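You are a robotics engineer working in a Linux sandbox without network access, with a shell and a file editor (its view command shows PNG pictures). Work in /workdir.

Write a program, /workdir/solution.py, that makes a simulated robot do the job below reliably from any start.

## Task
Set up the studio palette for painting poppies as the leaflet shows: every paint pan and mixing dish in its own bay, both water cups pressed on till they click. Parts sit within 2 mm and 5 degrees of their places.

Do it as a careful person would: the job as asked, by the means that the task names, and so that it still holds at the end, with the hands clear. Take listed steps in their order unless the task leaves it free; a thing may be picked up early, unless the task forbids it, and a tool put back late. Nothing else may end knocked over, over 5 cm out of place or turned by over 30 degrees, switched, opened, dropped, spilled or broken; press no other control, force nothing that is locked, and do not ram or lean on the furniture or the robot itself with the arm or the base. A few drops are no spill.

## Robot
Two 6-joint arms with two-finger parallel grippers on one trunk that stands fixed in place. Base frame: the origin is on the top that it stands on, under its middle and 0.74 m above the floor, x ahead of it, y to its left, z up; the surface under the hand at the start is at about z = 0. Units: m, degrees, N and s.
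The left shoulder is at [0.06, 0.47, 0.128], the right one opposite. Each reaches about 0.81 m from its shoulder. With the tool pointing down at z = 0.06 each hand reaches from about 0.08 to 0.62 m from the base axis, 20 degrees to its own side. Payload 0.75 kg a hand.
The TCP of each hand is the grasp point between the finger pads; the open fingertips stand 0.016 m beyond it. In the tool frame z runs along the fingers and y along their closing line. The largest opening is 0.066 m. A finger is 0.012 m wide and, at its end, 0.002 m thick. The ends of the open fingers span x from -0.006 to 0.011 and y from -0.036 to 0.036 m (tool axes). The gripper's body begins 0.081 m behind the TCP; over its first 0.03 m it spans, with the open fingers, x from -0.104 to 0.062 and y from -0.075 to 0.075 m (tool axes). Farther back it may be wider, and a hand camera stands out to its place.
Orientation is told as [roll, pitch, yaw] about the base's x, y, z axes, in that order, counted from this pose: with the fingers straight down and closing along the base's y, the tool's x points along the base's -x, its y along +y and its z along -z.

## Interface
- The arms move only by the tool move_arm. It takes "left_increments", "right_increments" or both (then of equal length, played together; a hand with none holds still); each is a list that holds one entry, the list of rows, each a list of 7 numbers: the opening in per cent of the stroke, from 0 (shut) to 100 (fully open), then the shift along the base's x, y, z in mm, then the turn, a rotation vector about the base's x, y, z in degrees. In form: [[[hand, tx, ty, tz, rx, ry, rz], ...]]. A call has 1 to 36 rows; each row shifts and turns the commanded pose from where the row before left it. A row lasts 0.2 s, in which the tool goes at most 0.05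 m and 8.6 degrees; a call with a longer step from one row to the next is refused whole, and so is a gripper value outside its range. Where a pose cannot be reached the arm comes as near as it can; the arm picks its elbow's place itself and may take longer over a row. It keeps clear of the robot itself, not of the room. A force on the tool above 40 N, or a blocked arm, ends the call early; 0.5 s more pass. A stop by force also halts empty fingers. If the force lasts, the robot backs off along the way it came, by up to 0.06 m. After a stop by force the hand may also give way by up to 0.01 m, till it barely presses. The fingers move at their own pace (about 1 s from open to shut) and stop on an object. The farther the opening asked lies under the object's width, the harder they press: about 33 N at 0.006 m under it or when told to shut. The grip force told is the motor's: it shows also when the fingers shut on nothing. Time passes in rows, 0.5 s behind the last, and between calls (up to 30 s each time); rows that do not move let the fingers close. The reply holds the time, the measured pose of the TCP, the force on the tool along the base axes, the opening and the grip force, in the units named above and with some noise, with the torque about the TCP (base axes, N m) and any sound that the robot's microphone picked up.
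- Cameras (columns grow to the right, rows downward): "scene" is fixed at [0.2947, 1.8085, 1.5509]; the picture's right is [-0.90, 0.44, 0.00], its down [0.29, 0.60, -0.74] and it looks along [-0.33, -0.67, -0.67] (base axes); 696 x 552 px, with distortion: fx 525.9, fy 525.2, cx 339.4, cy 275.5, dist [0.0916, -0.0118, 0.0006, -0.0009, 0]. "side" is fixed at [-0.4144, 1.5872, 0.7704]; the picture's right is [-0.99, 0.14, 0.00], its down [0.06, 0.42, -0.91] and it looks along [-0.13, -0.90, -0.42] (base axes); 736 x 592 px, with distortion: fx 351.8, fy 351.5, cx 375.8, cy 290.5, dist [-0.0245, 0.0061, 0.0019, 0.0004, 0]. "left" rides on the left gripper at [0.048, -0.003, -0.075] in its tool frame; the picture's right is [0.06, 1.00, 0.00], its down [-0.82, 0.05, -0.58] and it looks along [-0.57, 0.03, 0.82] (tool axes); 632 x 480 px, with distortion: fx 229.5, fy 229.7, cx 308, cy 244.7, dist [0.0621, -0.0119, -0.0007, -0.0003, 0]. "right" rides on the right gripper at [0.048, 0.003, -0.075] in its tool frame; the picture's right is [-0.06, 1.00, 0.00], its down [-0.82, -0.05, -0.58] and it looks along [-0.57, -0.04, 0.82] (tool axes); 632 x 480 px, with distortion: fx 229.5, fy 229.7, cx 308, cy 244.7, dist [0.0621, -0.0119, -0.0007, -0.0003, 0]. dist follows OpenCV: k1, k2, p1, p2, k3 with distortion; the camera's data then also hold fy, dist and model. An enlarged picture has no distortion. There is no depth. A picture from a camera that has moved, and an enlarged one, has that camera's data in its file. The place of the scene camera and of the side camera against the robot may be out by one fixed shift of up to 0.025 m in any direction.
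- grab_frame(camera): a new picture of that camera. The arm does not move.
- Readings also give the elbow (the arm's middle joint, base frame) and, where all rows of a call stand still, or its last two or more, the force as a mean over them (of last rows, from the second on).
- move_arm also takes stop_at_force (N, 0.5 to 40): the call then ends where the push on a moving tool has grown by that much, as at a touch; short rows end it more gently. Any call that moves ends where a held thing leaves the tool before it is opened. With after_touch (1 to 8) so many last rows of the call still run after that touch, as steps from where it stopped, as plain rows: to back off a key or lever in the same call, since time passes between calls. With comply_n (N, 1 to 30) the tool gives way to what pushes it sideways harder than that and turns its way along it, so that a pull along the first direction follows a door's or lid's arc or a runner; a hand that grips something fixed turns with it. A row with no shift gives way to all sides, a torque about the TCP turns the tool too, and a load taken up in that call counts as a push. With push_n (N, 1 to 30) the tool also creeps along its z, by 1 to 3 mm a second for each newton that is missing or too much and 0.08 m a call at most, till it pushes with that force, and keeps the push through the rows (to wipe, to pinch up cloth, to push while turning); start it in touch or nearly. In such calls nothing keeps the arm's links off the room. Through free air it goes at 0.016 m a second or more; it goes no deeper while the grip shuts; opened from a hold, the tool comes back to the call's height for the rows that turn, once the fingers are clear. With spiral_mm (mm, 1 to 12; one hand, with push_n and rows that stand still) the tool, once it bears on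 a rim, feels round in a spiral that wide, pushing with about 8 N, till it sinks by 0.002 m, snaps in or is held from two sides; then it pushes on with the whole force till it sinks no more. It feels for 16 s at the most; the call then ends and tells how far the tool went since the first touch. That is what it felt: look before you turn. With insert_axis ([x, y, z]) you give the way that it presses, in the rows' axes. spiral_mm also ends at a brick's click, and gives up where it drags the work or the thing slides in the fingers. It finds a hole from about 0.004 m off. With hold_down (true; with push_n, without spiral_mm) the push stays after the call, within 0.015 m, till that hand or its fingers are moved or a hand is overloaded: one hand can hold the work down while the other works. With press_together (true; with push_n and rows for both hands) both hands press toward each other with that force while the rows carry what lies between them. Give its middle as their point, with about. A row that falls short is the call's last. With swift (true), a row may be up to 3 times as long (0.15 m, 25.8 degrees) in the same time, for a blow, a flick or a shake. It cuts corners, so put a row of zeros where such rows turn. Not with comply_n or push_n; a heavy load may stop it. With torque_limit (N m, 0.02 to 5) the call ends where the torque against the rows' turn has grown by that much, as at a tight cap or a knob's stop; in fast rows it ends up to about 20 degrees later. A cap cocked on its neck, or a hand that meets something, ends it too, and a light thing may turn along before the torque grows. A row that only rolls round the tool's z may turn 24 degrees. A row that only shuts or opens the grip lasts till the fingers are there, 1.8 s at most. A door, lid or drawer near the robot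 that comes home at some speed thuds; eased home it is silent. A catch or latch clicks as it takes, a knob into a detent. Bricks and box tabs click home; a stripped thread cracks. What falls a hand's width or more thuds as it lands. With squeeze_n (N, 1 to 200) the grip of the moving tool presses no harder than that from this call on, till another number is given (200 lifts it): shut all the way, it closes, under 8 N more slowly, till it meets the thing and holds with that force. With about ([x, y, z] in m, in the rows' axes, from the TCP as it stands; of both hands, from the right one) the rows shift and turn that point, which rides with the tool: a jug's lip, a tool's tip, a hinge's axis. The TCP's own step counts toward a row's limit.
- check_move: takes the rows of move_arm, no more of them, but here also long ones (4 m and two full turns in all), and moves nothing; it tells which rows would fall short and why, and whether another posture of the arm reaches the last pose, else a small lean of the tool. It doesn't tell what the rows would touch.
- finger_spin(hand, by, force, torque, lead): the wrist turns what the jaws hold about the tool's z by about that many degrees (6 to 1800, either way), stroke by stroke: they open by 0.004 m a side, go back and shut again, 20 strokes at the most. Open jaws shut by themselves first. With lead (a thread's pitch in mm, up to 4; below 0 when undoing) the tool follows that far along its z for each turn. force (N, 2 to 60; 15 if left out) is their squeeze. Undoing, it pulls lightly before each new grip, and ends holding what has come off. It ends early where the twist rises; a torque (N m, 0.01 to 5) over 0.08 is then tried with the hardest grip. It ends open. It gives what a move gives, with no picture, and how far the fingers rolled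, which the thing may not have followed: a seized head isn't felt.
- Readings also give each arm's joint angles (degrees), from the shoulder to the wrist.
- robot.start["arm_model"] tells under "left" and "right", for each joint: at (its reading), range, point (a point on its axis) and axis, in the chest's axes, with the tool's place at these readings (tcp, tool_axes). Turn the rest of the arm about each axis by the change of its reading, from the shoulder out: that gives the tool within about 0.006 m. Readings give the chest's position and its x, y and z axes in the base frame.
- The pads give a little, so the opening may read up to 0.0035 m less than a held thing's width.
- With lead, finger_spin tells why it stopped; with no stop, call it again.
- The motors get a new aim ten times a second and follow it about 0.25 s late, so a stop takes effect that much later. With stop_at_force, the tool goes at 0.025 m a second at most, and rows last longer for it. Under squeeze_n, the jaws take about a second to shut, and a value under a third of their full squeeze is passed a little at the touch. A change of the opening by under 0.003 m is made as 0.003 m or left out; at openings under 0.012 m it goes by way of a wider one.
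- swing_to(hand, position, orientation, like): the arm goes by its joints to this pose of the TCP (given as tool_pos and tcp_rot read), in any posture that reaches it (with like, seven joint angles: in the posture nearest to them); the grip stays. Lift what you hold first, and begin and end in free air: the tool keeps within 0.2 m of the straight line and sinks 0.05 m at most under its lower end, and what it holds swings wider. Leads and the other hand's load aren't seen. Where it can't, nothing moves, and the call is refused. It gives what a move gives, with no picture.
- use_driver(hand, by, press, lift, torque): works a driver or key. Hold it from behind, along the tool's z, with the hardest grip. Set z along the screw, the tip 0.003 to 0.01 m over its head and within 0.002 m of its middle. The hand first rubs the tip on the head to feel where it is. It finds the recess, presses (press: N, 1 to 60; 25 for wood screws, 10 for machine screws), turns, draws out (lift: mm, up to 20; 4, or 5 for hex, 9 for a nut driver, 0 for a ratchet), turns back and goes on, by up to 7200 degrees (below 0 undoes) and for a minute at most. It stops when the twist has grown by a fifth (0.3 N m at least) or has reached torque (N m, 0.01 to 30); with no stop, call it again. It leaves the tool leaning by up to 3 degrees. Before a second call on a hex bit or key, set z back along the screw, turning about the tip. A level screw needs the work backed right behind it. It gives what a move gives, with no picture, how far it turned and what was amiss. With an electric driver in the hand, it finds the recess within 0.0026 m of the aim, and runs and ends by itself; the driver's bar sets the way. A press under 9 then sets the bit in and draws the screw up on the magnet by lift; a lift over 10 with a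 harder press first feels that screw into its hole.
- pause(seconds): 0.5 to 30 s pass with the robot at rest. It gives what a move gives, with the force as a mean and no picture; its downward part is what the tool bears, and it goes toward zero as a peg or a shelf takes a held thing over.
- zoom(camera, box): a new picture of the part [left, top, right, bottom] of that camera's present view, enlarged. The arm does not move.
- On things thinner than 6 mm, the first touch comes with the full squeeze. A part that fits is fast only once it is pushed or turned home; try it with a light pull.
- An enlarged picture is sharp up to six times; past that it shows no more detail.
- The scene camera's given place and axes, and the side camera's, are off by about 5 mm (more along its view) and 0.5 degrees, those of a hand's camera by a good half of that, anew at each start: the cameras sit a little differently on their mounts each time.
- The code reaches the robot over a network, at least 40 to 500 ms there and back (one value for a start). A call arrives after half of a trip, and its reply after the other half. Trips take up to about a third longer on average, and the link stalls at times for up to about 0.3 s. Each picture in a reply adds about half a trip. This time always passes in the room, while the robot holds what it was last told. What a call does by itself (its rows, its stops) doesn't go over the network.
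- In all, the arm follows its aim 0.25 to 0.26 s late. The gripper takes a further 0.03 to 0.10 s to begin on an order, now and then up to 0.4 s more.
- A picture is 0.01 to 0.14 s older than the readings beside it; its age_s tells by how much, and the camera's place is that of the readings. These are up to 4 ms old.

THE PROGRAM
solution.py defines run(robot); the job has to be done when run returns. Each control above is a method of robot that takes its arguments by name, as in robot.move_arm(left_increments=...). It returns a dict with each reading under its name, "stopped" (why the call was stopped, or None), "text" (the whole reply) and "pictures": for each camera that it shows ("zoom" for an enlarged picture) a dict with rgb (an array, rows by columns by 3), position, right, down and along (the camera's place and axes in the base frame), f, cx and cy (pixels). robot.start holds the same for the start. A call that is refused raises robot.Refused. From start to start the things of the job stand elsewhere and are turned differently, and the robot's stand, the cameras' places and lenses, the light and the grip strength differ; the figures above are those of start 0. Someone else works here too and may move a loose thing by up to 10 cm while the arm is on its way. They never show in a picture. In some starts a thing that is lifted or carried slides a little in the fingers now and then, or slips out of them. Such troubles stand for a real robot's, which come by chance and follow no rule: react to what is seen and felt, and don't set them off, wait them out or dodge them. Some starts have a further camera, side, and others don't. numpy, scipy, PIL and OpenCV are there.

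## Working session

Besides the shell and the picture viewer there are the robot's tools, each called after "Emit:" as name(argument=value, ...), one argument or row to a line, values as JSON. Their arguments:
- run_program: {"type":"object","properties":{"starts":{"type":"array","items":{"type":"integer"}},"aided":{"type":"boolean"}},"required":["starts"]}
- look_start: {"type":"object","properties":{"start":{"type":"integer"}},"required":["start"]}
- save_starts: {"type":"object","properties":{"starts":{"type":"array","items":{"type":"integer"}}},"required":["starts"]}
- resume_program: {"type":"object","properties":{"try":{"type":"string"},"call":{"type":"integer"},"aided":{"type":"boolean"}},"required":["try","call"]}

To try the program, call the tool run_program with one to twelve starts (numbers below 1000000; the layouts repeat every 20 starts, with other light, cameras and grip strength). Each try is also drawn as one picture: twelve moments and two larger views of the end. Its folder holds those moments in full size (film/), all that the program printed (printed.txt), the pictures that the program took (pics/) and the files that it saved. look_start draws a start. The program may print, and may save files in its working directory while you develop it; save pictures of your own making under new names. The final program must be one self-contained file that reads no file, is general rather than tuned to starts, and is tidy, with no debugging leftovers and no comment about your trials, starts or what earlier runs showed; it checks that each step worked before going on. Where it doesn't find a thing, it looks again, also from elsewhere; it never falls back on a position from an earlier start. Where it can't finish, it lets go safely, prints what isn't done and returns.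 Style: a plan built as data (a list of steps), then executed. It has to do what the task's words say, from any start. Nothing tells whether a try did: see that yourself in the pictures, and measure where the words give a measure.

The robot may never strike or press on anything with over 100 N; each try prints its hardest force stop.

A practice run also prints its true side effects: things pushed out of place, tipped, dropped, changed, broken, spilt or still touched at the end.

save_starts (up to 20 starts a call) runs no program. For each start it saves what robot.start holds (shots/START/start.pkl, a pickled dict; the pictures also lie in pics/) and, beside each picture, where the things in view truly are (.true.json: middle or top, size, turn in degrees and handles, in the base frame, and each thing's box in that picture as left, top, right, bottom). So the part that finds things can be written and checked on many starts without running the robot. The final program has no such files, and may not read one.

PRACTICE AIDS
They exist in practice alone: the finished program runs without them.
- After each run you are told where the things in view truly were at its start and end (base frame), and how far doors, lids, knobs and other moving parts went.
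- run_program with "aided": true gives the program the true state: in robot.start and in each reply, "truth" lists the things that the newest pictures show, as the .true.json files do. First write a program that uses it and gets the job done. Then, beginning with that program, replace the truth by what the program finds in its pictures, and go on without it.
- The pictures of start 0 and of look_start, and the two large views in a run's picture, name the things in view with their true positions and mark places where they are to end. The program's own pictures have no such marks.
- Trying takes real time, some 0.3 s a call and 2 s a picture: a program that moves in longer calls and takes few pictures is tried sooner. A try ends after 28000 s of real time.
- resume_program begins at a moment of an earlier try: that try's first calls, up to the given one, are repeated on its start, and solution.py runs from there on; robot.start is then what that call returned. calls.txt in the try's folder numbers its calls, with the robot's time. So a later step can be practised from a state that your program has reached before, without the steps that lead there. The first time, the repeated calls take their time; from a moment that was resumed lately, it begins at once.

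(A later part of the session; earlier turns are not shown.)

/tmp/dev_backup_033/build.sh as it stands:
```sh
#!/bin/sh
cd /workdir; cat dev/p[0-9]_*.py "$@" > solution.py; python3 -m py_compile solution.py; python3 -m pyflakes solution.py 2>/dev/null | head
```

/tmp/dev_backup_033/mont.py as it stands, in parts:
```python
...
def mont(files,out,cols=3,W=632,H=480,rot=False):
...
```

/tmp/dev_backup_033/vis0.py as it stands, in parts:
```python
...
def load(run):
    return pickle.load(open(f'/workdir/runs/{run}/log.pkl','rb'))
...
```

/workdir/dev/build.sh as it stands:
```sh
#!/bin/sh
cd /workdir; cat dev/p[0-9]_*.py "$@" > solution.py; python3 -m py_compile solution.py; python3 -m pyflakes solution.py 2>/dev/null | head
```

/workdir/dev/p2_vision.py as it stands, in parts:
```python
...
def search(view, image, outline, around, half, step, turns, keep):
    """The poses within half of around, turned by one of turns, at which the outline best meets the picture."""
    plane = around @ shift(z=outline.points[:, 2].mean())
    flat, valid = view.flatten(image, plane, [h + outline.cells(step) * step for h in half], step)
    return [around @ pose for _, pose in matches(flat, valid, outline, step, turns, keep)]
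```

View /workdir/runs/033_start101/film.png

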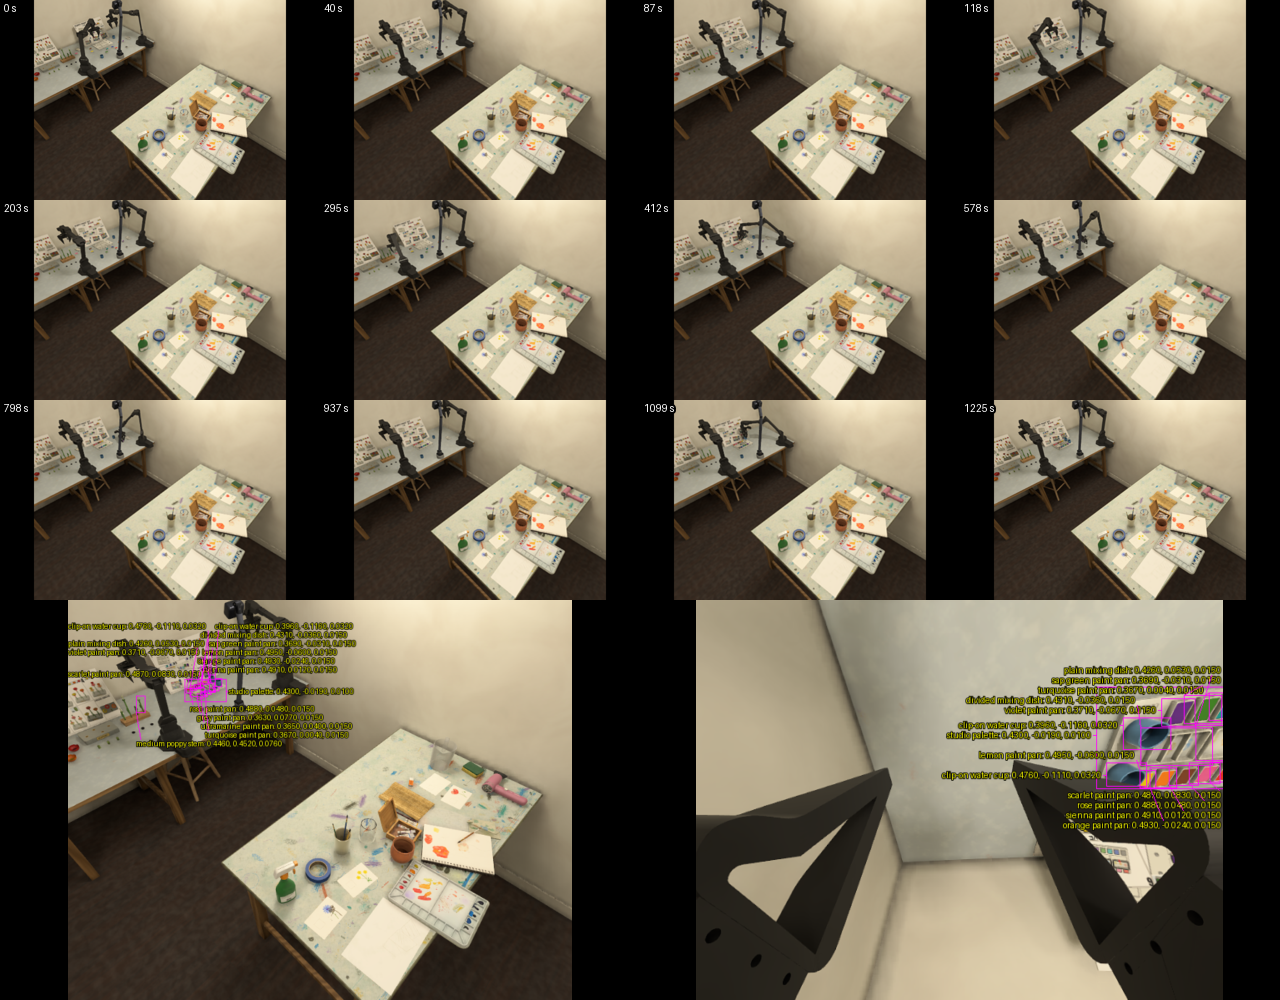

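```bash
cd /workdir && cat > dev/endcheck.py <<'E'
"""stdin: one line per start: start palx paly palyaw, then 14 x (x y z yaw) in mm / degrees"""
import sys, math, numpy as np
P=[(-99,62),(-63,62),(-27,62),(9,62),(45,62),(-99,-62),(-63,-62),(-27,-62),(9,-62),(45,-62),(-71.5,0),(17.5,0),(95,40),(95,-40)]
for line in sys.stdin:
    v=[float(x) for x in line.replace(';',' ').split()]
    if not v: continue
    s,px,py,pw=v[:4]; a=np.array(v[4:]).reshape(14,4); c,n=math.cos(math.radians(pw)),math.sin(math.radians(pw))
    loc=(a[:,:2]-[px,py])@np.array([[c,-n],[n,c]])
    if loc[12,1]<0: loc[[12,13]]=loc[[13,12]]
    d=loc-P; raw=np.linalg.norm(d,axis=1)
    # the palette's turn is told in whole degrees: fit what is left of it
    Pn=np.array(P,float); perp=np.c_[-Pn[:,1],Pn[:,0]]; t=np.clip((d*perp).sum()/(perp*perp).sum(),-math.radians(.5),math.radians(.5))
    e=np.linalg.norm(d-t*perp,axis=1)
    yaw=[abs((w-pw+p/2)%p-p/2) for w,p in zip(a[:12,3],[180]*10+[360]*2)]
    print(int(s),'max off %.1f (raw %.1f) mm'%(e.max(),raw.max()),'yaw',max(yaw),'z',set(a[:12,2]),set(a[12:,2]))
E
python3 dev/endcheck.py <<'E'
100 382 19 -2; 286 84 15 -2; 322 83 15 -2; 358 82 15 -2; 394 80 15 178; 430 79 15 -2; 281 -40 15 178; 317 -41 15 -2; 353 -42 15 -2; 389 -43 15 -2; 425 -45 15 -2; 311 21 15 -2; 399 18 15 -2; 479 55 32 0; 476 -25 32 0
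101 430 -19 -87; 487 83 15 -87; 488 48 15 93; 491 12 15 -87; 493 -24 15 93; 495 -60 15 93; 363 77 15 -87; 365 40 15 -87; 367 4 15 93; 369 -31 15 -87; 371 -67 15 93; 426 53 15 -87; 431 -36 15 -87; 396 -116 32 0; 476 -111 32 0
102 426 -256 -92; 492 -159 15 88; 490 -195 15 88; 489 -231 15 88; 488 -267 15 88; 486 -303 15 -92; 368 -155 15 88; 366 -191 15 88; 365 -226 15 -92; 364 -263 15 88; 362 -298 15 88; 428 -184 15 -92; 425 -274 15 -92; 382 -349 32 0; 462 -352 32 0
103 195 -14 -170; 304 -58 15 10; 268 -64 15 10; 233 -70 15 10; 198 -76 15 -170; 161 -83 15 10; 282 64 15 -170; 247 59 15 -170; 211 52 15 10; 176 45 15 10; 140 39 15 10; 266 -1 15 -170; 178 -17 15 -170; 95 9 32 0; 109 -69 32 0
104 343 -36 8; 236 11 15 -172; 272 16 15 8; 308 21 15 8; 343 26 15 -171; 379 31 15 -172; 254 -112 15 -172; 290 -106 15 8; 326 -101 15 8; 361 -96 15 8; 397 -91 15 9; 273 -47 15 8; 361 -33 15 9; 431 17 32 0; 443 -62 32 0
E
ls runs/033_start101/pics | wc -l; ls runs/033_start101/pics | head; grep -c zoom runs/033_start101/calls.txt; awk '{printf "%s:%s ", $1, substr($4,1,1)} END{print ""}' runs/033_start101/calls.txt | fold -w 200 | tail -8; cat dev/mont.py
```

```text
100 max off 0.9 (raw 1.1) mm yaw 0.0 z {np.float64(15.0)} {np.float64(32.0)}
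101 max off 0.9 (raw 1.3) mm yaw 0.0 z {np.float64(15.0)} {np.float64(32.0)}
102 max off 0.9 (raw 0.9) mm yaw 0.0 z {np.float64(15.0)} {np.float64(32.0)}
103 max off 1.2 (raw 1.3) mm yaw 0.0 z {np.float64(15.0)} {np.float64(32.0)}
104 max off 1.0 (raw 1.3) mm yaw 1.0 z {np.float64(15.0)} {np.float64(32.0)}
282
000_left.json
000_left.png
000_right.json
000_right.png
000_scene.json
000_scene.png
000_side.json
000_side.png
005_right.json
005_right.png
64
m 186:m 187:z 188:g 189:m 190:m 191:m 192:m 193:m 194:m 195:m 196:m 197:m 198:m 199:m 200:m 201:m 202:m 203:m 204:g 205:z 206:m 207:m 208:z 209:m 210:m 211:m 212:z 213:m 214:m 215:z 216:g 217:m 218:m 
219:m 220:m 221:m 222:m 223:m 224:g 225:z 226:m 227:m 228:m 229:m 230:z 231:m 232:m 233:m 234:z 235:m 236:m 237:z 238:g 239:m 240:m 241:m 242:m 243:m 244:m 245:g 246:z 247:m 248:z 249:m 250:m 251:m 25
2:m 253:z 254:m 255:m 256:z 257:g 258:m 259:m 260:m 261:m 262:m 263:m 264:m 265:m 266:m 267:z 268:m 269:m 270:g 271:z 272:m 273:m 274:m 275:m 276:z 277:m 278:m 279:m 280:z 281:m 282:m 283:z 284:g 285:
m 286:m 287:m 288:m 289:m 290:m 291:m 292:m 293:g 294:z 295:m 296:m 297:z 298:m 299:m 300:m 301:z 302:m 303:m 304:z 305:g 306:m 307:m 308:m 309:m 310:m 311:m 312:m 313:m 314:m 315:g 316:z 317:m 318:m 
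319:m 320:m 321:z 322:m 323:m 324:m 325:z 326:m 327:m 328:m 329:m 330:z 331:g 332:m 333:m 334:m 335:m 336:m 337:m 338:m 339:g 340:z 341:m 342:m 343:g 344:m 345:g 346:m 347:g 348:m 349:g 350:m 351:m 35
2:m 353:g 354:m 355:z 356:m 357:m 358:m 359:m 360:z 361:m 362:z 363:m 364:z 365:m 366:m 367:m 368:z 369:m 370:m 371:m 372:z 373:m 374:m 375:m 376:z 377:g 378:m 379:m 380:m 381:m 382:m 383:m 384:g 385:
z 386:m 387:m 388:m 389:z 390:m 391:m 392:m 393:z 394:m 395:m 396:m 397:m 398:z 399:g 400:m 401:m 402:m 403:m 404:m 405:m 406:m 407:m 408:m 409:m 410:m 411:g 412:z 413:m 414:z 415:m 416:m 417:m 418:m 
419:z 420:m 421:m 422:z 423:g 424:m 425:m 426:m 427:m 428:m 429:m 430:m 431:m 432:g 433:z 434:m 435:m 436:g 437:m 438:g 439:m 440:g 441:m 442:m 443:m 444:g 445:m 446:g 447:m 448:m 
import sys
from PIL import Image, ImageDraw
def mont(files,out,cols=3,W=632,H=480,rot=False):
    rows=(len(files)+cols-1)//cols
    M=Image.new('RGB',(W*cols,H*rows))
    for i,f in enumerate(files):
        im=(Image.open(f) if isinstance(f,str) else Image.fromarray(f)).convert('RGB')
        s=min(W/im.width,H/im.height)
        if abs(s-1)>0.01: im=im.resize((int(im.width*s),int(im.height*s)),Image.LANCZOS)
        if rot: im=im.rotate(180)
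        if isinstance(f,str): ImageDraw.Draw(im).text((3,3),f.split('/')[-1],fill=(255,0,0))
        M.paste(im,((i%cols)*W,(i//cols)*H))
    M.save(out)
if __name__=='__main__':
    mont(sys.argv[3:],sys.argv[1],int(sys.argv[2]))
```

```bash
cd /workdir && cd runs/033_start101/pics && ls | grep png | awk -F_ '$1>=320 && $1<=385' | tr '\n' ' '; cd /workdir; python3 - <<'E'
import sys,glob; sys.path.insert(0,'dev')
from mont import mont
fs=[f for f in sorted(glob.glob('runs/033_start101/pics/*.png')) if 320<=int(f.split('/')[-1][:3])<=386]
mont(fs[:20],'v/m.png',5,360,274)
E
```

```text
320_zoom.png 325_zoom.png 328_zoom.png 329_right.png 338_right.png 339_zoom.png 342_zoom.png 347_zoom.png 350_zoom.png 351_right.png 361_right.png 362_zoom.png 368_zoom.png 372_zoom.png 377_zoom.png 378_left.png 
```

View /workdir/v/m.png

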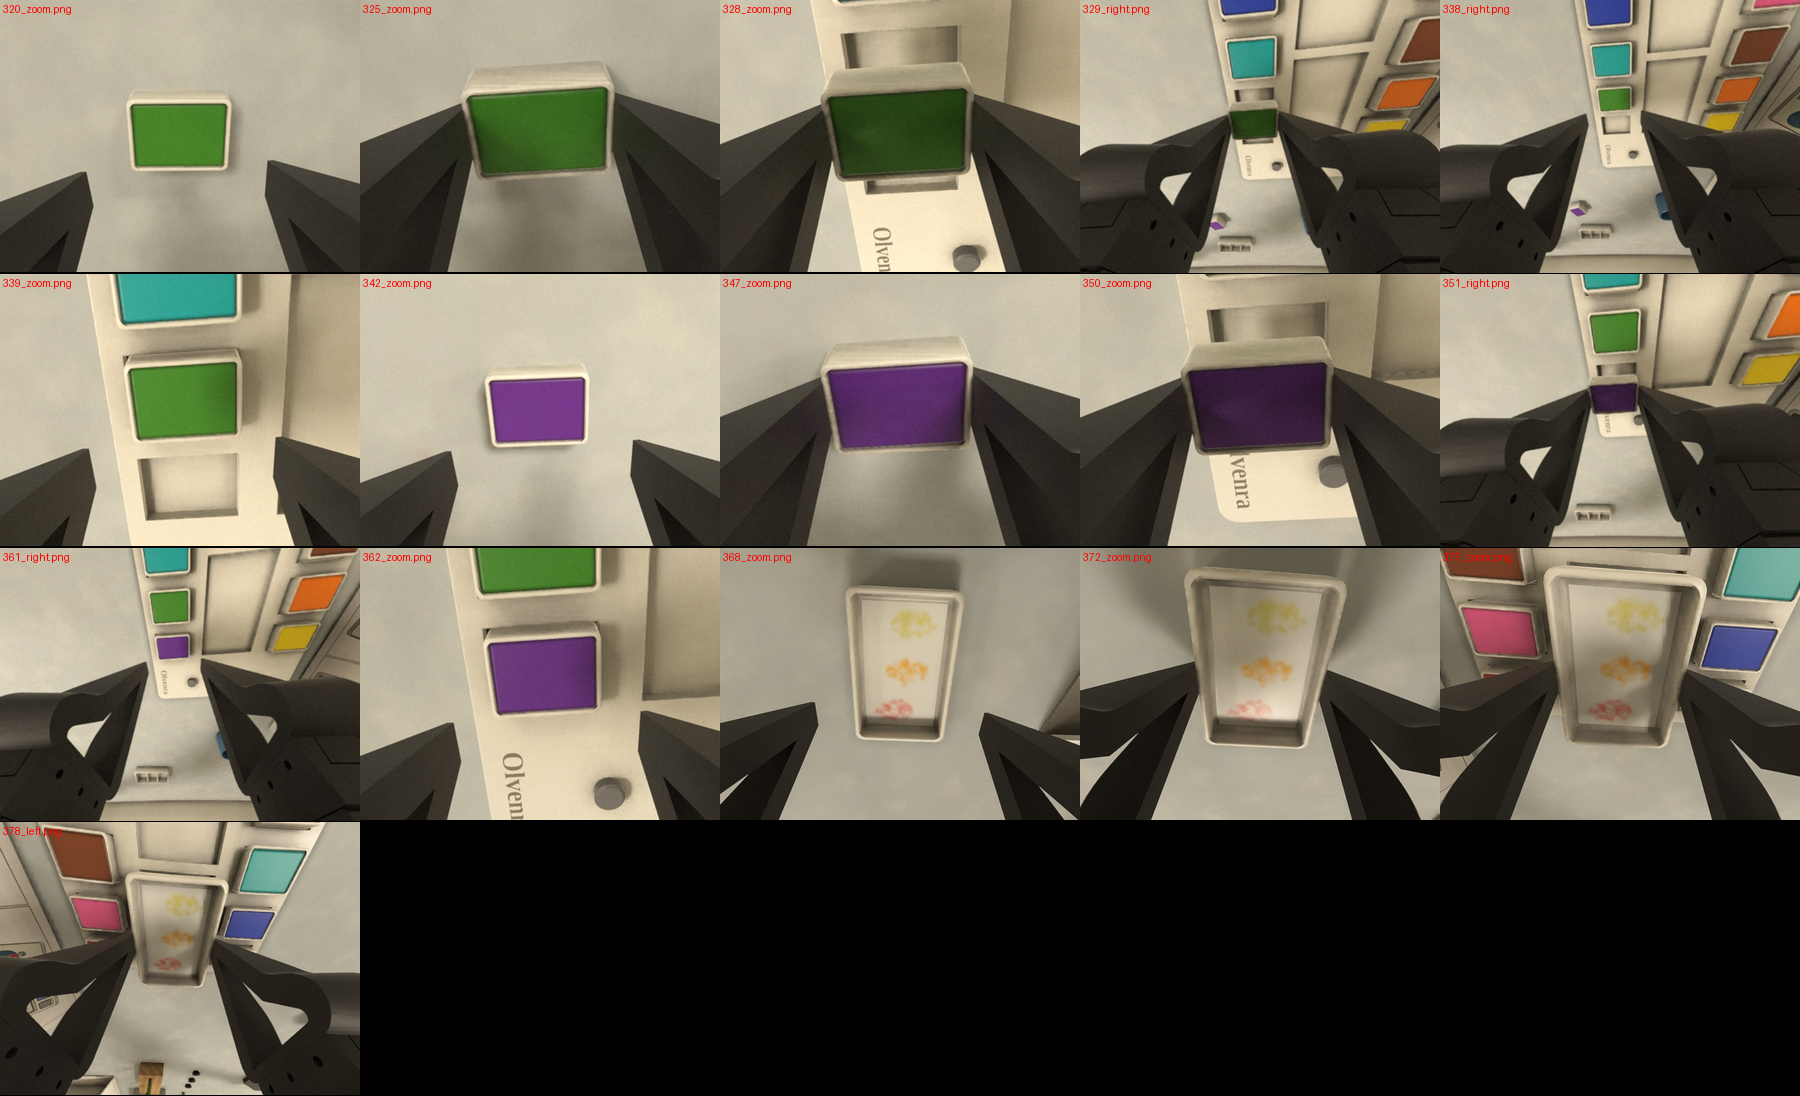

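```bash
cd /workdir; python3 - <<'E'
import sys,glob; sys.path.insert(0,'dev')
from mont import mont
fs=[f for f in sorted(glob.glob('runs/033_start101/pics/*.png')) if 379<=int(f.split('/')[-1][:3])]
mont(fs[:12],'v/m.png',4,420,320)
E
```

```text
(no output)
```

View /workdir/v/m.png

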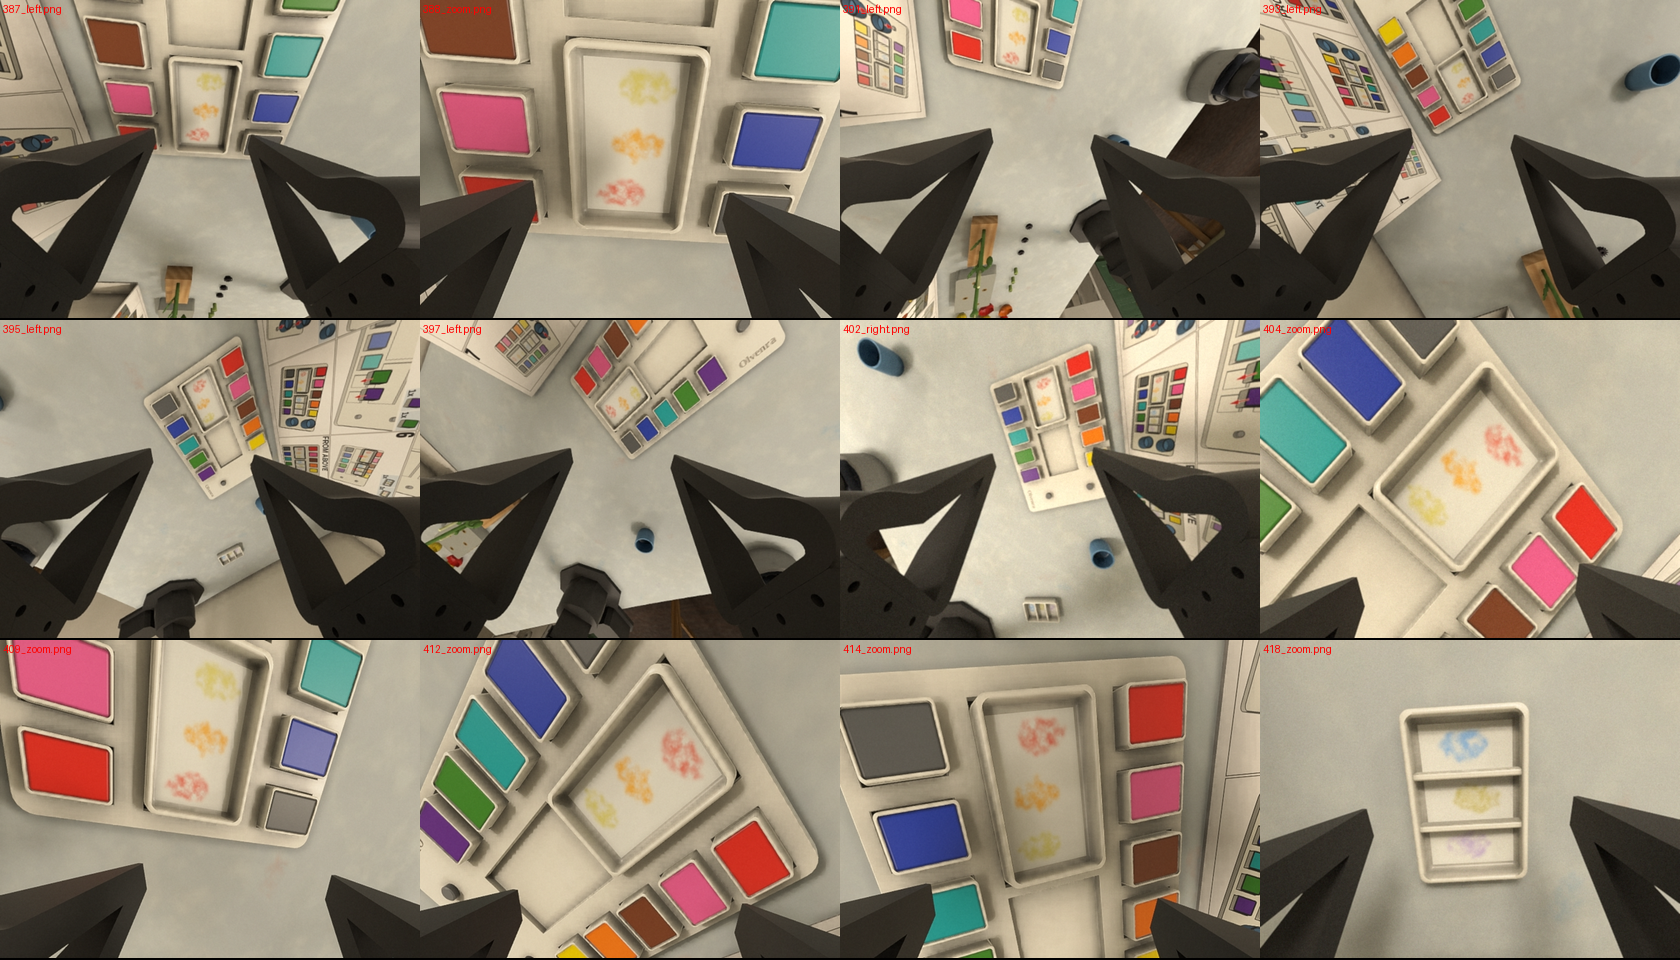

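```bash
cd /workdir; python3 - <<'E'
import sys,glob; sys.path.insert(0,'dev')
from mont import mont
import re
out=[]
for run in ('033_start103','033_start104'):
    calls=[l.split() for l in open(f'runs/{run}/calls.txt') if l[0].isdigit()]
    fs=sorted(glob.glob(f'runs/{run}/pics/*.png'))
    kinds=''.join('z' if 'zoom' in f else 'g' for f in fs)
    print(run,kinds)
    m=re.search('zggggg',kinds[35:]); k=35+m.start(); print(fs[k])
    out+=fs[k:k+2]+fs[k+3:k+4]+fs[k+6:k+8]
mont(out,'v/m.png',5,380,290)
E
```

```text
033_start103 gggggggggggggggggggggggggggggggggggggggzzzggzzzzggzzzzggzzzzggzzzzggzzgggggzzzggzzzzggzzzzggzzzzggzzzzggzzzzggzzzzggzzzzggzzzzggzggggg
runs/033_start103/pics/212_zoom.png
033_start104 gggggggggggggggggggggggggggggggggggggggzgggggzzzggzzzzggzzzzggzzzzggzzzzggzzzzggzzzzggzzzzzzzggzzzzzzzggzzzzggzzzzggzzzzggzzzzggzzzzggzggggg
runs/033_start104/pics/100_zoom.png
```

View /workdir/v/m.png

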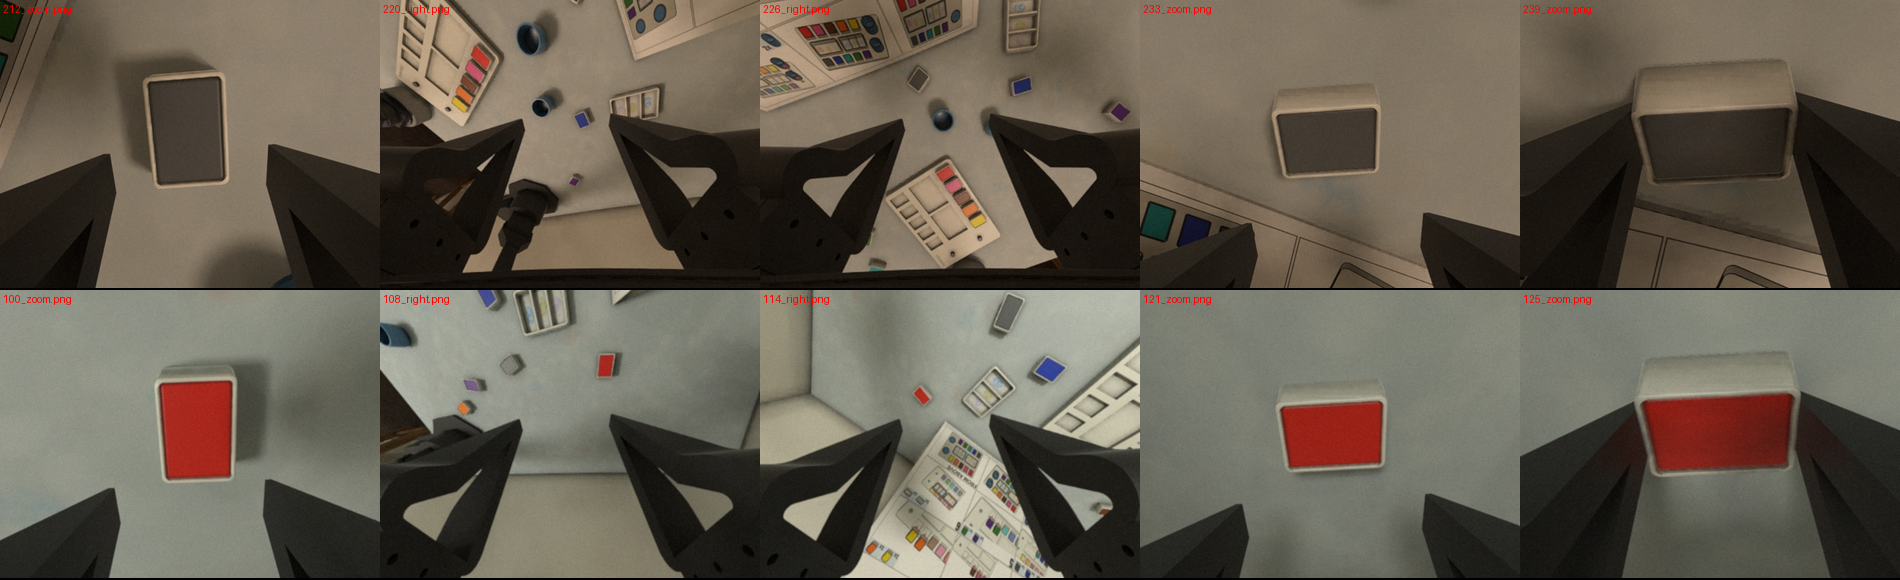

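```bash
cd /workdir; python3 - <<'E'
import json,numpy as np
from PIL import Image
def hit(run,name,u,v):
    j=json.load(open(f'runs/{run}/pics/{name}.json')); im=Image.open(f'runs/{run}/pics/{name}.png')
    u*=im.width/380; v*=im.height/289
    j=j.get('camera',j)
    d=np.array(j['along'])+(u-j['cx'])/j['f']*np.array(j['right'])+(v-j['cy'])/j['f']*np.array(j['down']); p=np.array(j['position'])
    return np.round(1000*(p+d*(0.016-p[2])/d[2]))
print(hit('033_start103','212_zoom',186,130),hit('033_start103','233_zoom',186,140))
print(hit('033_start104','100_zoom',197,139),hit('033_start104','121_zoom',192,143))
E
grep -h "TROUBLE" runs/02[6-9]*/trace.txt runs/030*/trace.txt | cut -c6- | sort | uniq -c; grep -h " grip " runs/02[6-9]*/trace.txt runs/030*/trace.txt | grep pan | awk '{print $(NF-7)}' | sort | uniq -c
```

```text
[ 486. -144.   16.] [494. -86.  16.]
[ 460. -331.   16.] [ 541. -343.   16.]
      1 TROUBLE stopped in row 7 (left hand): the held thing left the tool; the commanded pose is now the measured one
      3 TROUBLE the divided dish does not lie in its place
      1 TROUBLE the fingers did not close on the sap green pan
      2 TROUBLE the fingers did not close on the turquoise pan
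      1 TROUBLE the fingers did not close on the ultramarine pan
      2 TROUBLE the orange pan does not go into its bay
      1 TROUBLE the plain dish does not go into its bay
      1 TROUBLE the rose pan is not where it was
      1 TROUBLE the second water cup is not where it was
     37 26.00
    251 36.00
```

Emit:
run_program(
  starts=[105,106,107,108,109],
)

```text
start 105: the program ran to its end; ended at 902 s after 408 calls; force stops 0; side effects: none; picture: runs/034_start105/film.png
truly, at the start (base frame, m): studio palette middle [0.436, 0.004, 0.01], turned -88.0 degrees; scarlet paint pan middle [0.327, -0.301, 0.008], turned 25.0 degrees; rose paint pan middle [0.49, 0.202, 0.008], turned 37.0 degrees; sienna paint pan middle [0.191, -0.036, 0.008], turned 167.0 degrees; orange paint pan middle [0.518, -0.204, 0.008], turned 140.0 degrees; lemon paint pan middle [0.251, -0.036, 0.008], turned 40.0 degrees; grey paint pan middle [0.308, -0.377, 0.008], turned -25.0 degrees; ultramarine paint pan middle [0.209, -0.11, 0.008], turned -65.0 degrees; turquoise paint pan middle [0.12, 0.071, 0.008], turned 103.0 degrees; sap green paint pan middle [0.299, 0.32, 0.008], turned -97.0 degrees; violet paint pan middle [0.295, -0.205, 0.008], turned 165.0 degrees; plain mixing dish middle [0.223, 0.314, 0.008], turned 111.0 degrees; divided mixing dish middle [0.427, -0.393, 0.008], turned 52.0 degrees; clip-on water cup middle [0.431, 0.295, 0.019], turned -32.0 degrees; clip-on water cup middle [0.216, -0.204, 0.019], turned -33.0 degrees; palette leaflet middle [0.653, -0.011, 0.133], turned -90.0 degrees
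truly, at the end (base frame, m): studio palette middle [0.433, 0.007, 0.01], turned -89.0 degrees; scarlet paint pan middle [0.493, 0.107, 0.015], turned 91.0 degrees; rose paint pan middle [0.494, 0.071, 0.015], turned -89.0 degrees; sienna paint pan middle [0.494, 0.035, 0.015], turned 91.0 degrees; orange paint pan middle [0.495, -0.001, 0.015], turned -89.0 degrees; lemon paint pan middle [0.496, -0.037, 0.015], turned 91.0 degrees; grey paint pan middle [0.369, 0.105, 0.015], turned -89.0 degrees; ultramarine paint pan middle [0.37, 0.068, 0.015], turned 91.0 degrees; turquoise paint pan middle [0.371, 0.032, 0.015], turned 91.0 degrees; sap green paint pan middle [0.371, -0.004, 0.015], turned -89.0 degrees; violet paint pan middle [0.372, -0.039, 0.015], turned -89.0 degrees; plain mixing dish middle [0.432, 0.078, 0.015], turned -89.0 degrees; divided mixing dish middle [0.434, -0.01, 0.015], turned -89.0 degrees; clip-on water cup middle [0.475, -0.087, 0.032], turned -106.0 degrees; clip-on water cup middle [0.395, -0.089, 0.032], turned -47.0 degrees; medium poppy stem middle [0.446, 0.452, 0.076], turned -90.0 degrees

start 106: the program ran to its end; ended at 1055 s after 462 calls; force stops 0; side effects: none; picture: runs/034_start106/film.png
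truly, at the start (base frame, m): studio palette middle [0.309, 0.02, 0.01], turned -2.0 degrees; scarlet paint pan middle [0.329, -0.165, 0.008], turned 46.0 degrees; rose paint pan middle [0.454, 0.371, 0.008], turned -101.0 degrees; sienna paint pan middle [0.193, 0.261, 0.008], turned 97.0 degrees; orange paint pan middle [0.402, -0.245, 0.008], turned -84.0 degrees; lemon paint pan middle [0.238, 0.169, 0.008], turned 146.0 degrees; grey paint pan middle [0.147, -0.326, 0.008], turned -175.0 degrees; ultramarine paint pan middle [0.189, -0.153, 0.008], turned -139.0 degrees; turquoise paint pan middle [0.35, 0.352, 0.008], turned 124.0 degrees; sap green paint pan middle [0.449, 0.296, 0.008], turned -11.0 degrees; violet paint pan middle [0.332, -0.229, 0.008], turned 130.0 degrees; plain mixing dish middle [0.458, 0.194, 0.008], turned -1.0 degrees; divided mixing dish middle [0.509, -0.351, 0.008], turned 137.0 degrees; clip-on water cup middle [0.608, 0.266, 0.019], turned 155.0 degrees; clip-on water cup middle [0.145, -0.22, 0.019], turned 140.0 degrees; palette leaflet middle [0.642, -0.015, 0.133], turned -90.0 degrees
truly, at the end (base frame, m): studio palette middle [0.307, 0.011, 0.01], turned 0.0 degrees; scarlet paint pan middle [0.208, 0.073, 0.015], turned 180.0 degrees; rose paint pan middle [0.244, 0.073, 0.015], turned 0.0 degrees; sienna paint pan middle [0.28, 0.073, 0.015], turned 0.0 degrees; orange paint pan middle [0.316, 0.073, 0.015], turned 0.0 degrees; lemon paint pan middle [0.351, 0.073, 0.015], turned 0.0 degrees; grey paint pan middle [0.207, -0.051, 0.015], turned 180.0 degrees; ultramarine paint pan middle [0.243, -0.051, 0.015], turned -180.0 degrees; turquoise paint pan middle [0.279, -0.051, 0.015], turned 0.0 degrees;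 sap green paint pan middle [0.315, -0.051, 0.015], turned 180.0 degrees; violet paint pan middle [0.351, -0.052, 0.015], turned 0.0 degrees; plain mixing dish middle [0.235, 0.011, 0.015], turned 0.0 degrees; divided mixing dish middle [0.324, 0.011, 0.015], turned 0.0 degrees; clip-on water cup middle [0.402, 0.051, 0.032], turned -144.0 degrees; clip-on water cup middle [0.401, -0.029, 0.032], turned 21.0 degrees; medium poppy stem middle [0.446, 0.452, 0.076], turned -90.0 degrees
Trouble: the orange pan does not go into its bay
Trouble: the orange pan does not go into its bay

start 107: the program ran to its end; ended at 1217 s after 561 calls; force stops 0; side effects: none; picture: runs/034_start107/film.png
truly, at the start (base frame, m): studio palette middle [0.388, 0.071, 0.01], turned -178.0 degrees; scarlet paint pan middle [0.374, -0.27, 0.008], turned 40.0 degrees; rose paint pan middle [0.169, 0.217, 0.008], turned -69.0 degrees; sienna paint pan middle [0.479, 0.269, 0.008], turned 78.0 degrees; orange paint pan middle [0.296, -0.072, 0.008], turned -67.0 degrees; lemon paint pan middle [0.477, 0.361, 0.008], turned -54.0 degrees; grey paint pan middle [0.574, -0.32, 0.008], turned -52.0 degrees; ultramarine paint pan middle [0.49, -0.386, 0.008], turned -92.0 degrees; turquoise paint pan middle [0.253, 0.279, 0.008], turned -9.0 degrees; sap green paint pan middle [0.226, 0.35, 0.008], turned 169.0 degrees; violet paint pan middle [0.185, 0.046, 0.008], turned 140.0 degrees; plain mixing dish middle [0.383, 0.277, 0.008], turned -71.0 degrees; divided mixing dish middle [0.46, -0.185, 0.008], turned 25.0 degrees; clip-on water cup middle [0.628, 0.247, 0.019], turned 126.0 degrees; clip-on water cup middle [0.166, -0.257, 0.019], turned 137.0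 degrees; medium poppy stem middle [0.446, 0.452, 0.076], turned -90.0 degrees
truly, at the end (base frame, m): studio palette middle [0.386, 0.075, 0.01], turned -178.0 degrees; scarlet paint pan middle [0.487, 0.017, 0.015], turned -178.0 degrees; rose paint pan middle [0.451, 0.015, 0.015], turned -178.0 degrees; sienna paint pan middle [0.415, 0.014, 0.015], turned -178.0 degrees; orange paint pan middle [0.379, 0.013, 0.015], turned -178.0 degrees; lemon paint pan middle [0.343, 0.012, 0.015], turned -178.0 degrees; grey paint pan middle [0.483, 0.14, 0.015], turned 2.0 degrees; ultramarine paint pan middle [0.447, 0.139, 0.015], turned 2.0 degrees; turquoise paint pan middle [0.41, 0.138, 0.015], turned 2.0 degrees; sap green paint pan middle [0.375, 0.136, 0.015], turned 2.0 degrees; violet paint pan middle [0.339, 0.135, 0.015], turned -178.0 degrees; plain mixing dish middle [0.457, 0.078, 0.015], turned -178.0 degrees; divided mixing dish middle [0.368, 0.075, 0.015], turned -178.0 degrees; clip-on water cup middle [0.289, 0.112, 0.032], turned 148.0 degrees; clip-on water cup middle [0.292, 0.032, 0.032], turned -43.0 degrees; medium poppy stem middle [0.446, 0.452, 0.076], turned -90.0 degrees
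Trouble: the first water cup does not find its peg

start 108: the program ran to its end; ended at 810 s after 376 calls; force stops 0; side effects: none; picture: runs/034_start108/film.png
truly, at the start (base frame, m): studio palette middle [0.376, -0.011, 0.01], turned -90.0 degrees; scarlet paint pan middle [0.187, -0.064, 0.008], turned -152.0 degrees; rose paint pan middle [0.207, 0.007, 0.008], turned -20.0 degrees; sienna paint pan middle [0.496, 0.249, 0.008], turned -100.0 degrees; orange paint pan middle [0.456, -0.399, 0.008], turned 104.0 degrees; lemon paint pan middle [0.099, 0.119, 0.008], turned 73.0 degrees; grey paint pan middle [0.148, -0.312, 0.008], turned -99.0 degrees; ultramarine paint pan middle [0.361, -0.241, 0.008], turned -118.0 degrees; turquoise paint pan middle [0.237, 0.334, 0.008], turned 4.0 degrees; sap green paint pan middle [0.241, 0.199, 0.008], turned 138.0 degrees; violet paint pan middle [0.113, -0.135, 0.008], turned -17.0 degrees; plain mixing dish middle [0.332, 0.271, 0.008], turned 58.0 degrees; divided mixing dish middle [0.433, -0.29, 0.008], turned -96.0 degrees; clip-on water cup middle [0.196, -0.149, 0.019], turned -93.0 degrees; clip-on water cup middle [0.22, 0.073, 0.019], turned 174.0 degrees; palette leaflet middle [0.593, -0.034, 0.133], turned -89.0 degrees
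truly, at the end (base frame, m): studio palette middle [0.375, -0.012, 0.01], turned -90.0 degrees; scarlet paint pan middle [0.437, 0.088, 0.015], turned 90.0 degrees; rose paint pan middle [0.437, 0.051, 0.015], turned 90.0 degrees; sienna paint pan middle [0.437, 0.016, 0.015], turned -90.0 degrees; orange paint pan middle [0.437, -0.02, 0.015], turned -90.0 degrees; lemon paint pan middle [0.437, -0.057, 0.015], turned 90.0 degrees; grey paint pan middle [0.312, 0.087, 0.015], turned 90.0 degrees; ultramarine paint pan middle [0.313, 0.051, 0.015], turned -90.0 degrees; turquoise paint pan middle [0.313, 0.015, 0.015], turned -90.0 degrees; sap green paint pan middle [0.313, -0.021, 0.015], turned -90.0 degrees; violet paint pan middle [0.313, -0.056, 0.015], turned 90.0 degrees; plain mixing dish middle [0.375, 0.06, 0.015], turned -90.0 degrees; divided mixing dish middle [0.375, -0.029, 0.015], turned -90.0 degrees; clip-on water cup middle [0.335, -0.107, 0.032], turned -108.0 degrees; clip-on water cup middle [0.415, -0.106, 0.032], turned -157.0 degrees; medium poppy stem middle [0.396, 0.452, 0.076], turned -90.0 degrees

start 109: the program ran to its end; ended at 998 s after 401 calls; force stops 0; side effects: none; picture: runs/034_start109/film.png
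truly, at the start (base frame, m): studio palette middle [0.333, -0.008, 0.01], turned -89.0 degrees; scarlet paint pan middle [0.162, -0.186, 0.008], turned -84.0 degrees; rose paint pan middle [0.458, 0.313, 0.008], turned -154.0 degrees; sienna paint pan middle [0.322, 0.273, 0.008], turned 140.0 degrees; orange paint pan middle [0.156, -0.033, 0.008], turned 93.0 degrees; lemon paint pan middle [0.391, 0.334, 0.008], turned -123.0 degrees; grey paint pan middle [0.145, -0.281, 0.008], turned -40.0 degrees; ultramarine paint pan middle [0.093, -0.071, 0.008], turned -88.0 degrees; turquoise paint pan middle [0.136, 0.115, 0.008], turned 132.0 degrees; sap green paint pan middle [0.046, 0.213, 0.008], turned 48.0 degrees; violet paint pan middle [0.179, -0.114, 0.008], turned -64.0 degrees; plain mixing dish middle [0.228, 0.316, 0.008], turned 3.0 degrees; divided mixing dish middle [0.272, -0.392, 0.008], turned 2.0 degrees; clip-on water cup middle [0.24, 0.173, 0.019], turned 25.0 degrees; clip-on water cup middle [0.333, -0.245, 0.019], turned -134.0 degrees; palette leaflet middle [0.545, -0.083, 0.133], turned -90.0 degrees
truly, at the end (base frame, m): studio palette middle [0.333, -0.008, 0.01], turned -90.0 degrees; scarlet paint pan middle [0.394, 0.091, 0.015], turned -90.0 degrees; rose paint pan middle [0.395, 0.055, 0.015], turned 90.0 degrees; sienna paint pan middle [0.395, 0.019, 0.015], turned -90.0 degrees; orange paint pan middle [0.395, -0.017, 0.015], turned 90.0 degrees; lemon paint pan middle [0.396, -0.053, 0.015], turned 90.0 degrees; grey paint pan middle [0.27, 0.09, 0.015], turned 90.0 degrees; ultramarine paint pan middle [0.271, 0.054, 0.015], turned -90.0 degrees; turquoise paint pan middle [0.271, 0.019, 0.015], turned -90.0 degrees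; sap green paint pan middle [0.271, -0.018, 0.015], turned -90.0 degrees; violet paint pan middle [0.272, -0.053, 0.015], turned 90.0 degrees; plain mixing dish middle [0.332, 0.063, 0.015], turned -90.0 degrees; divided mixing dish middle [0.333, -0.026, 0.015], turned -90.0 degrees; clip-on water cup middle [0.294, -0.104, 0.032], turned 56.0 degrees; clip-on water cup middle [0.374, -0.103, 0.032], turned 136.0 degrees; medium poppy stem middle [0.346, 0.452, 0.076], turned -90.0 degrees
```

```bash
cd /workdir && python3 dev/endcheck.py <<'E'
105 433 7 -89; 493 107 15 91; 494 71 15 -89; 494 35 15 91; 495 -1 15 -89; 496 -37 15 91; 369 105 15 -89; 370 68 15 91; 371 32 15 91; 371 -4 15 -89; 372 -39 15 -89; 432 78 15 -89; 434 -10 15 -89; 475 -87 32 0; 395 -89 32 0
106 307 11 0; 208 73 15 180; 244 73 15 0; 280 73 15 0; 316 73 15 0; 351 73 15 0; 207 -51 15 180; 243 -51 15 180; 279 -51 15 0; 315 -51 15 180; 351 -52 15 0; 235 11 15 0; 324 11 15 0; 402 51 32 0; 401 -29 32 0
107 386 75 -178; 487 17 15 -178; 451 15 15 -178; 415 14 15 -178; 379 13 15 -178; 343 12 15 -178; 483 140 15 2; 447 139 15 2; 410 138 15 2; 375 136 15 2; 339 135 15 -178; 457 78 15 -178; 368 75 15 -178; 289 112 32 0; 292 32 32 0
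108 375 -12 -90; 437 88 15 90; 437 51 15 90; 437 16 15 -90; 437 -20 15 -90; 437 -57 15 90; 312 87 15 90; 313 51 15 -90; 313 15 15 -90; 313 -21 15 -90; 313 -56 15 90; 375 60 15 -90; 375 -29 15 -90; 335 -107 32 0; 415 -106 32 0
109 333 -8 -90; 394 91 15 -90; 395 55 15 90; 395 19 15 -90; 395 -17 15 90; 396 -53 15 90; 270 90 15 90; 271 54 15 -90; 271 19 15 -90; 271 -18 15 -90; 272 -53 15 90; 332 63 15 -90; 333 -26 15 -90; 294 -104 32 0; 374 -103 32 0
E
python3 - <<'E'
import sys,glob; sys.path.insert(0,'/workdir/dev')
for run in ('034_start106','034_start107'):
    fs=sorted(glob.glob(f'/workdir/runs/{run}/pics/*.png'))
    print(run,' '.join(f.split('/')[-1].split('_')[0]+('z' if 'zoom' in f else 'g') for f in fs[39:]))
E
```

```text
105 max off 0.9 (raw 1.0) mm yaw 0.0 z {np.float64(15.0)} {np.float64(32.0)}
106 max off 1.2 (raw 1.4) mm yaw 0.0 z {np.float64(15.0)} {np.float64(32.0)}
107 max off 0.9 (raw 0.8) mm yaw 0.0 z {np.float64(15.0)} {np.float64(32.0)}
108 max off 1.2 (raw 1.0) mm yaw 0.0 z {np.float64(15.0)} {np.float64(32.0)}
109 max off 0.8 (raw 1.4) mm yaw 0.0 z {np.float64(15.0)} {np.float64(32.0)}
034_start106 099z 104z 107z 108g 119g 120z 125z 129z 133z 134g 142g 143z 145z 150z 153z 154g 165g 166z 170z 176z 181z 182g 198z 199g 216z 222g 224g 230g 232g 234g 237z 242z 245z 246g 254g 255z 257z 261z 264z 265g 273g 274z 280z 284z 288z 289g 297g 298z 300z 304z 307z 308g 316g 317z 321z 325z 328z 329g 337g 338z 340z 346z 349z 350g 359g 360z 364z 368z 373z 374g 381g 382z 387z 391z 394z 395g 404g 405z 408z 418z 422z 423g 432g 433z 439z 446z 450z 451g 467g 468z 472z 478z 482z 483g 497g 498z 500g 502g 507g 510g 512g
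034_start107 100z 105z 108z 109g 129g 130z 135z 140z 144z 145g 153g 154z 158z 163z 168z 169g 177g 178z 183z 187z 192z 193g 203g 204z 209z 213z 217z 218g 227g 228z 234z 239z 243z 251z 261z 264z 265g 276g 277z 281z 285z 289z 298z 302z 306z 307g 318g 319z 321z 327z 330z 331g 340g 341z 344z 348z 352z 353g 361g 362z 364z 368z 371z 372g 380g 381z 384z 388z 391z 392g 400g 401z 405z 411z 414z 422z 427z 431z 432g 443g 444z 449z 454z 459z 460g 506z 513g 516g 522g 524g 526g 528z 532z 536z 537g 551g 552z 555z 560z 564z 565g 596g 597z 600g 602g 604g 607g 612g
```

```bash
cd /workdir; python3 - <<'E'
import sys,glob; sys.path.insert(0,'dev')
from mont import mont
a=[glob.glob(f'runs/034_start106/pics/{n}_*.png')[0] for n in (170,176,181,182,198,216)]
b=[glob.glob(f'runs/034_start107/pics/{n}_*.png')[0] for n in (449,454,459,460,506,536)]
mont(a+b,'v/m.png',4,450,342)
E
sh dev/build.sh dev/hooks.py
```

```text
(no output)
```

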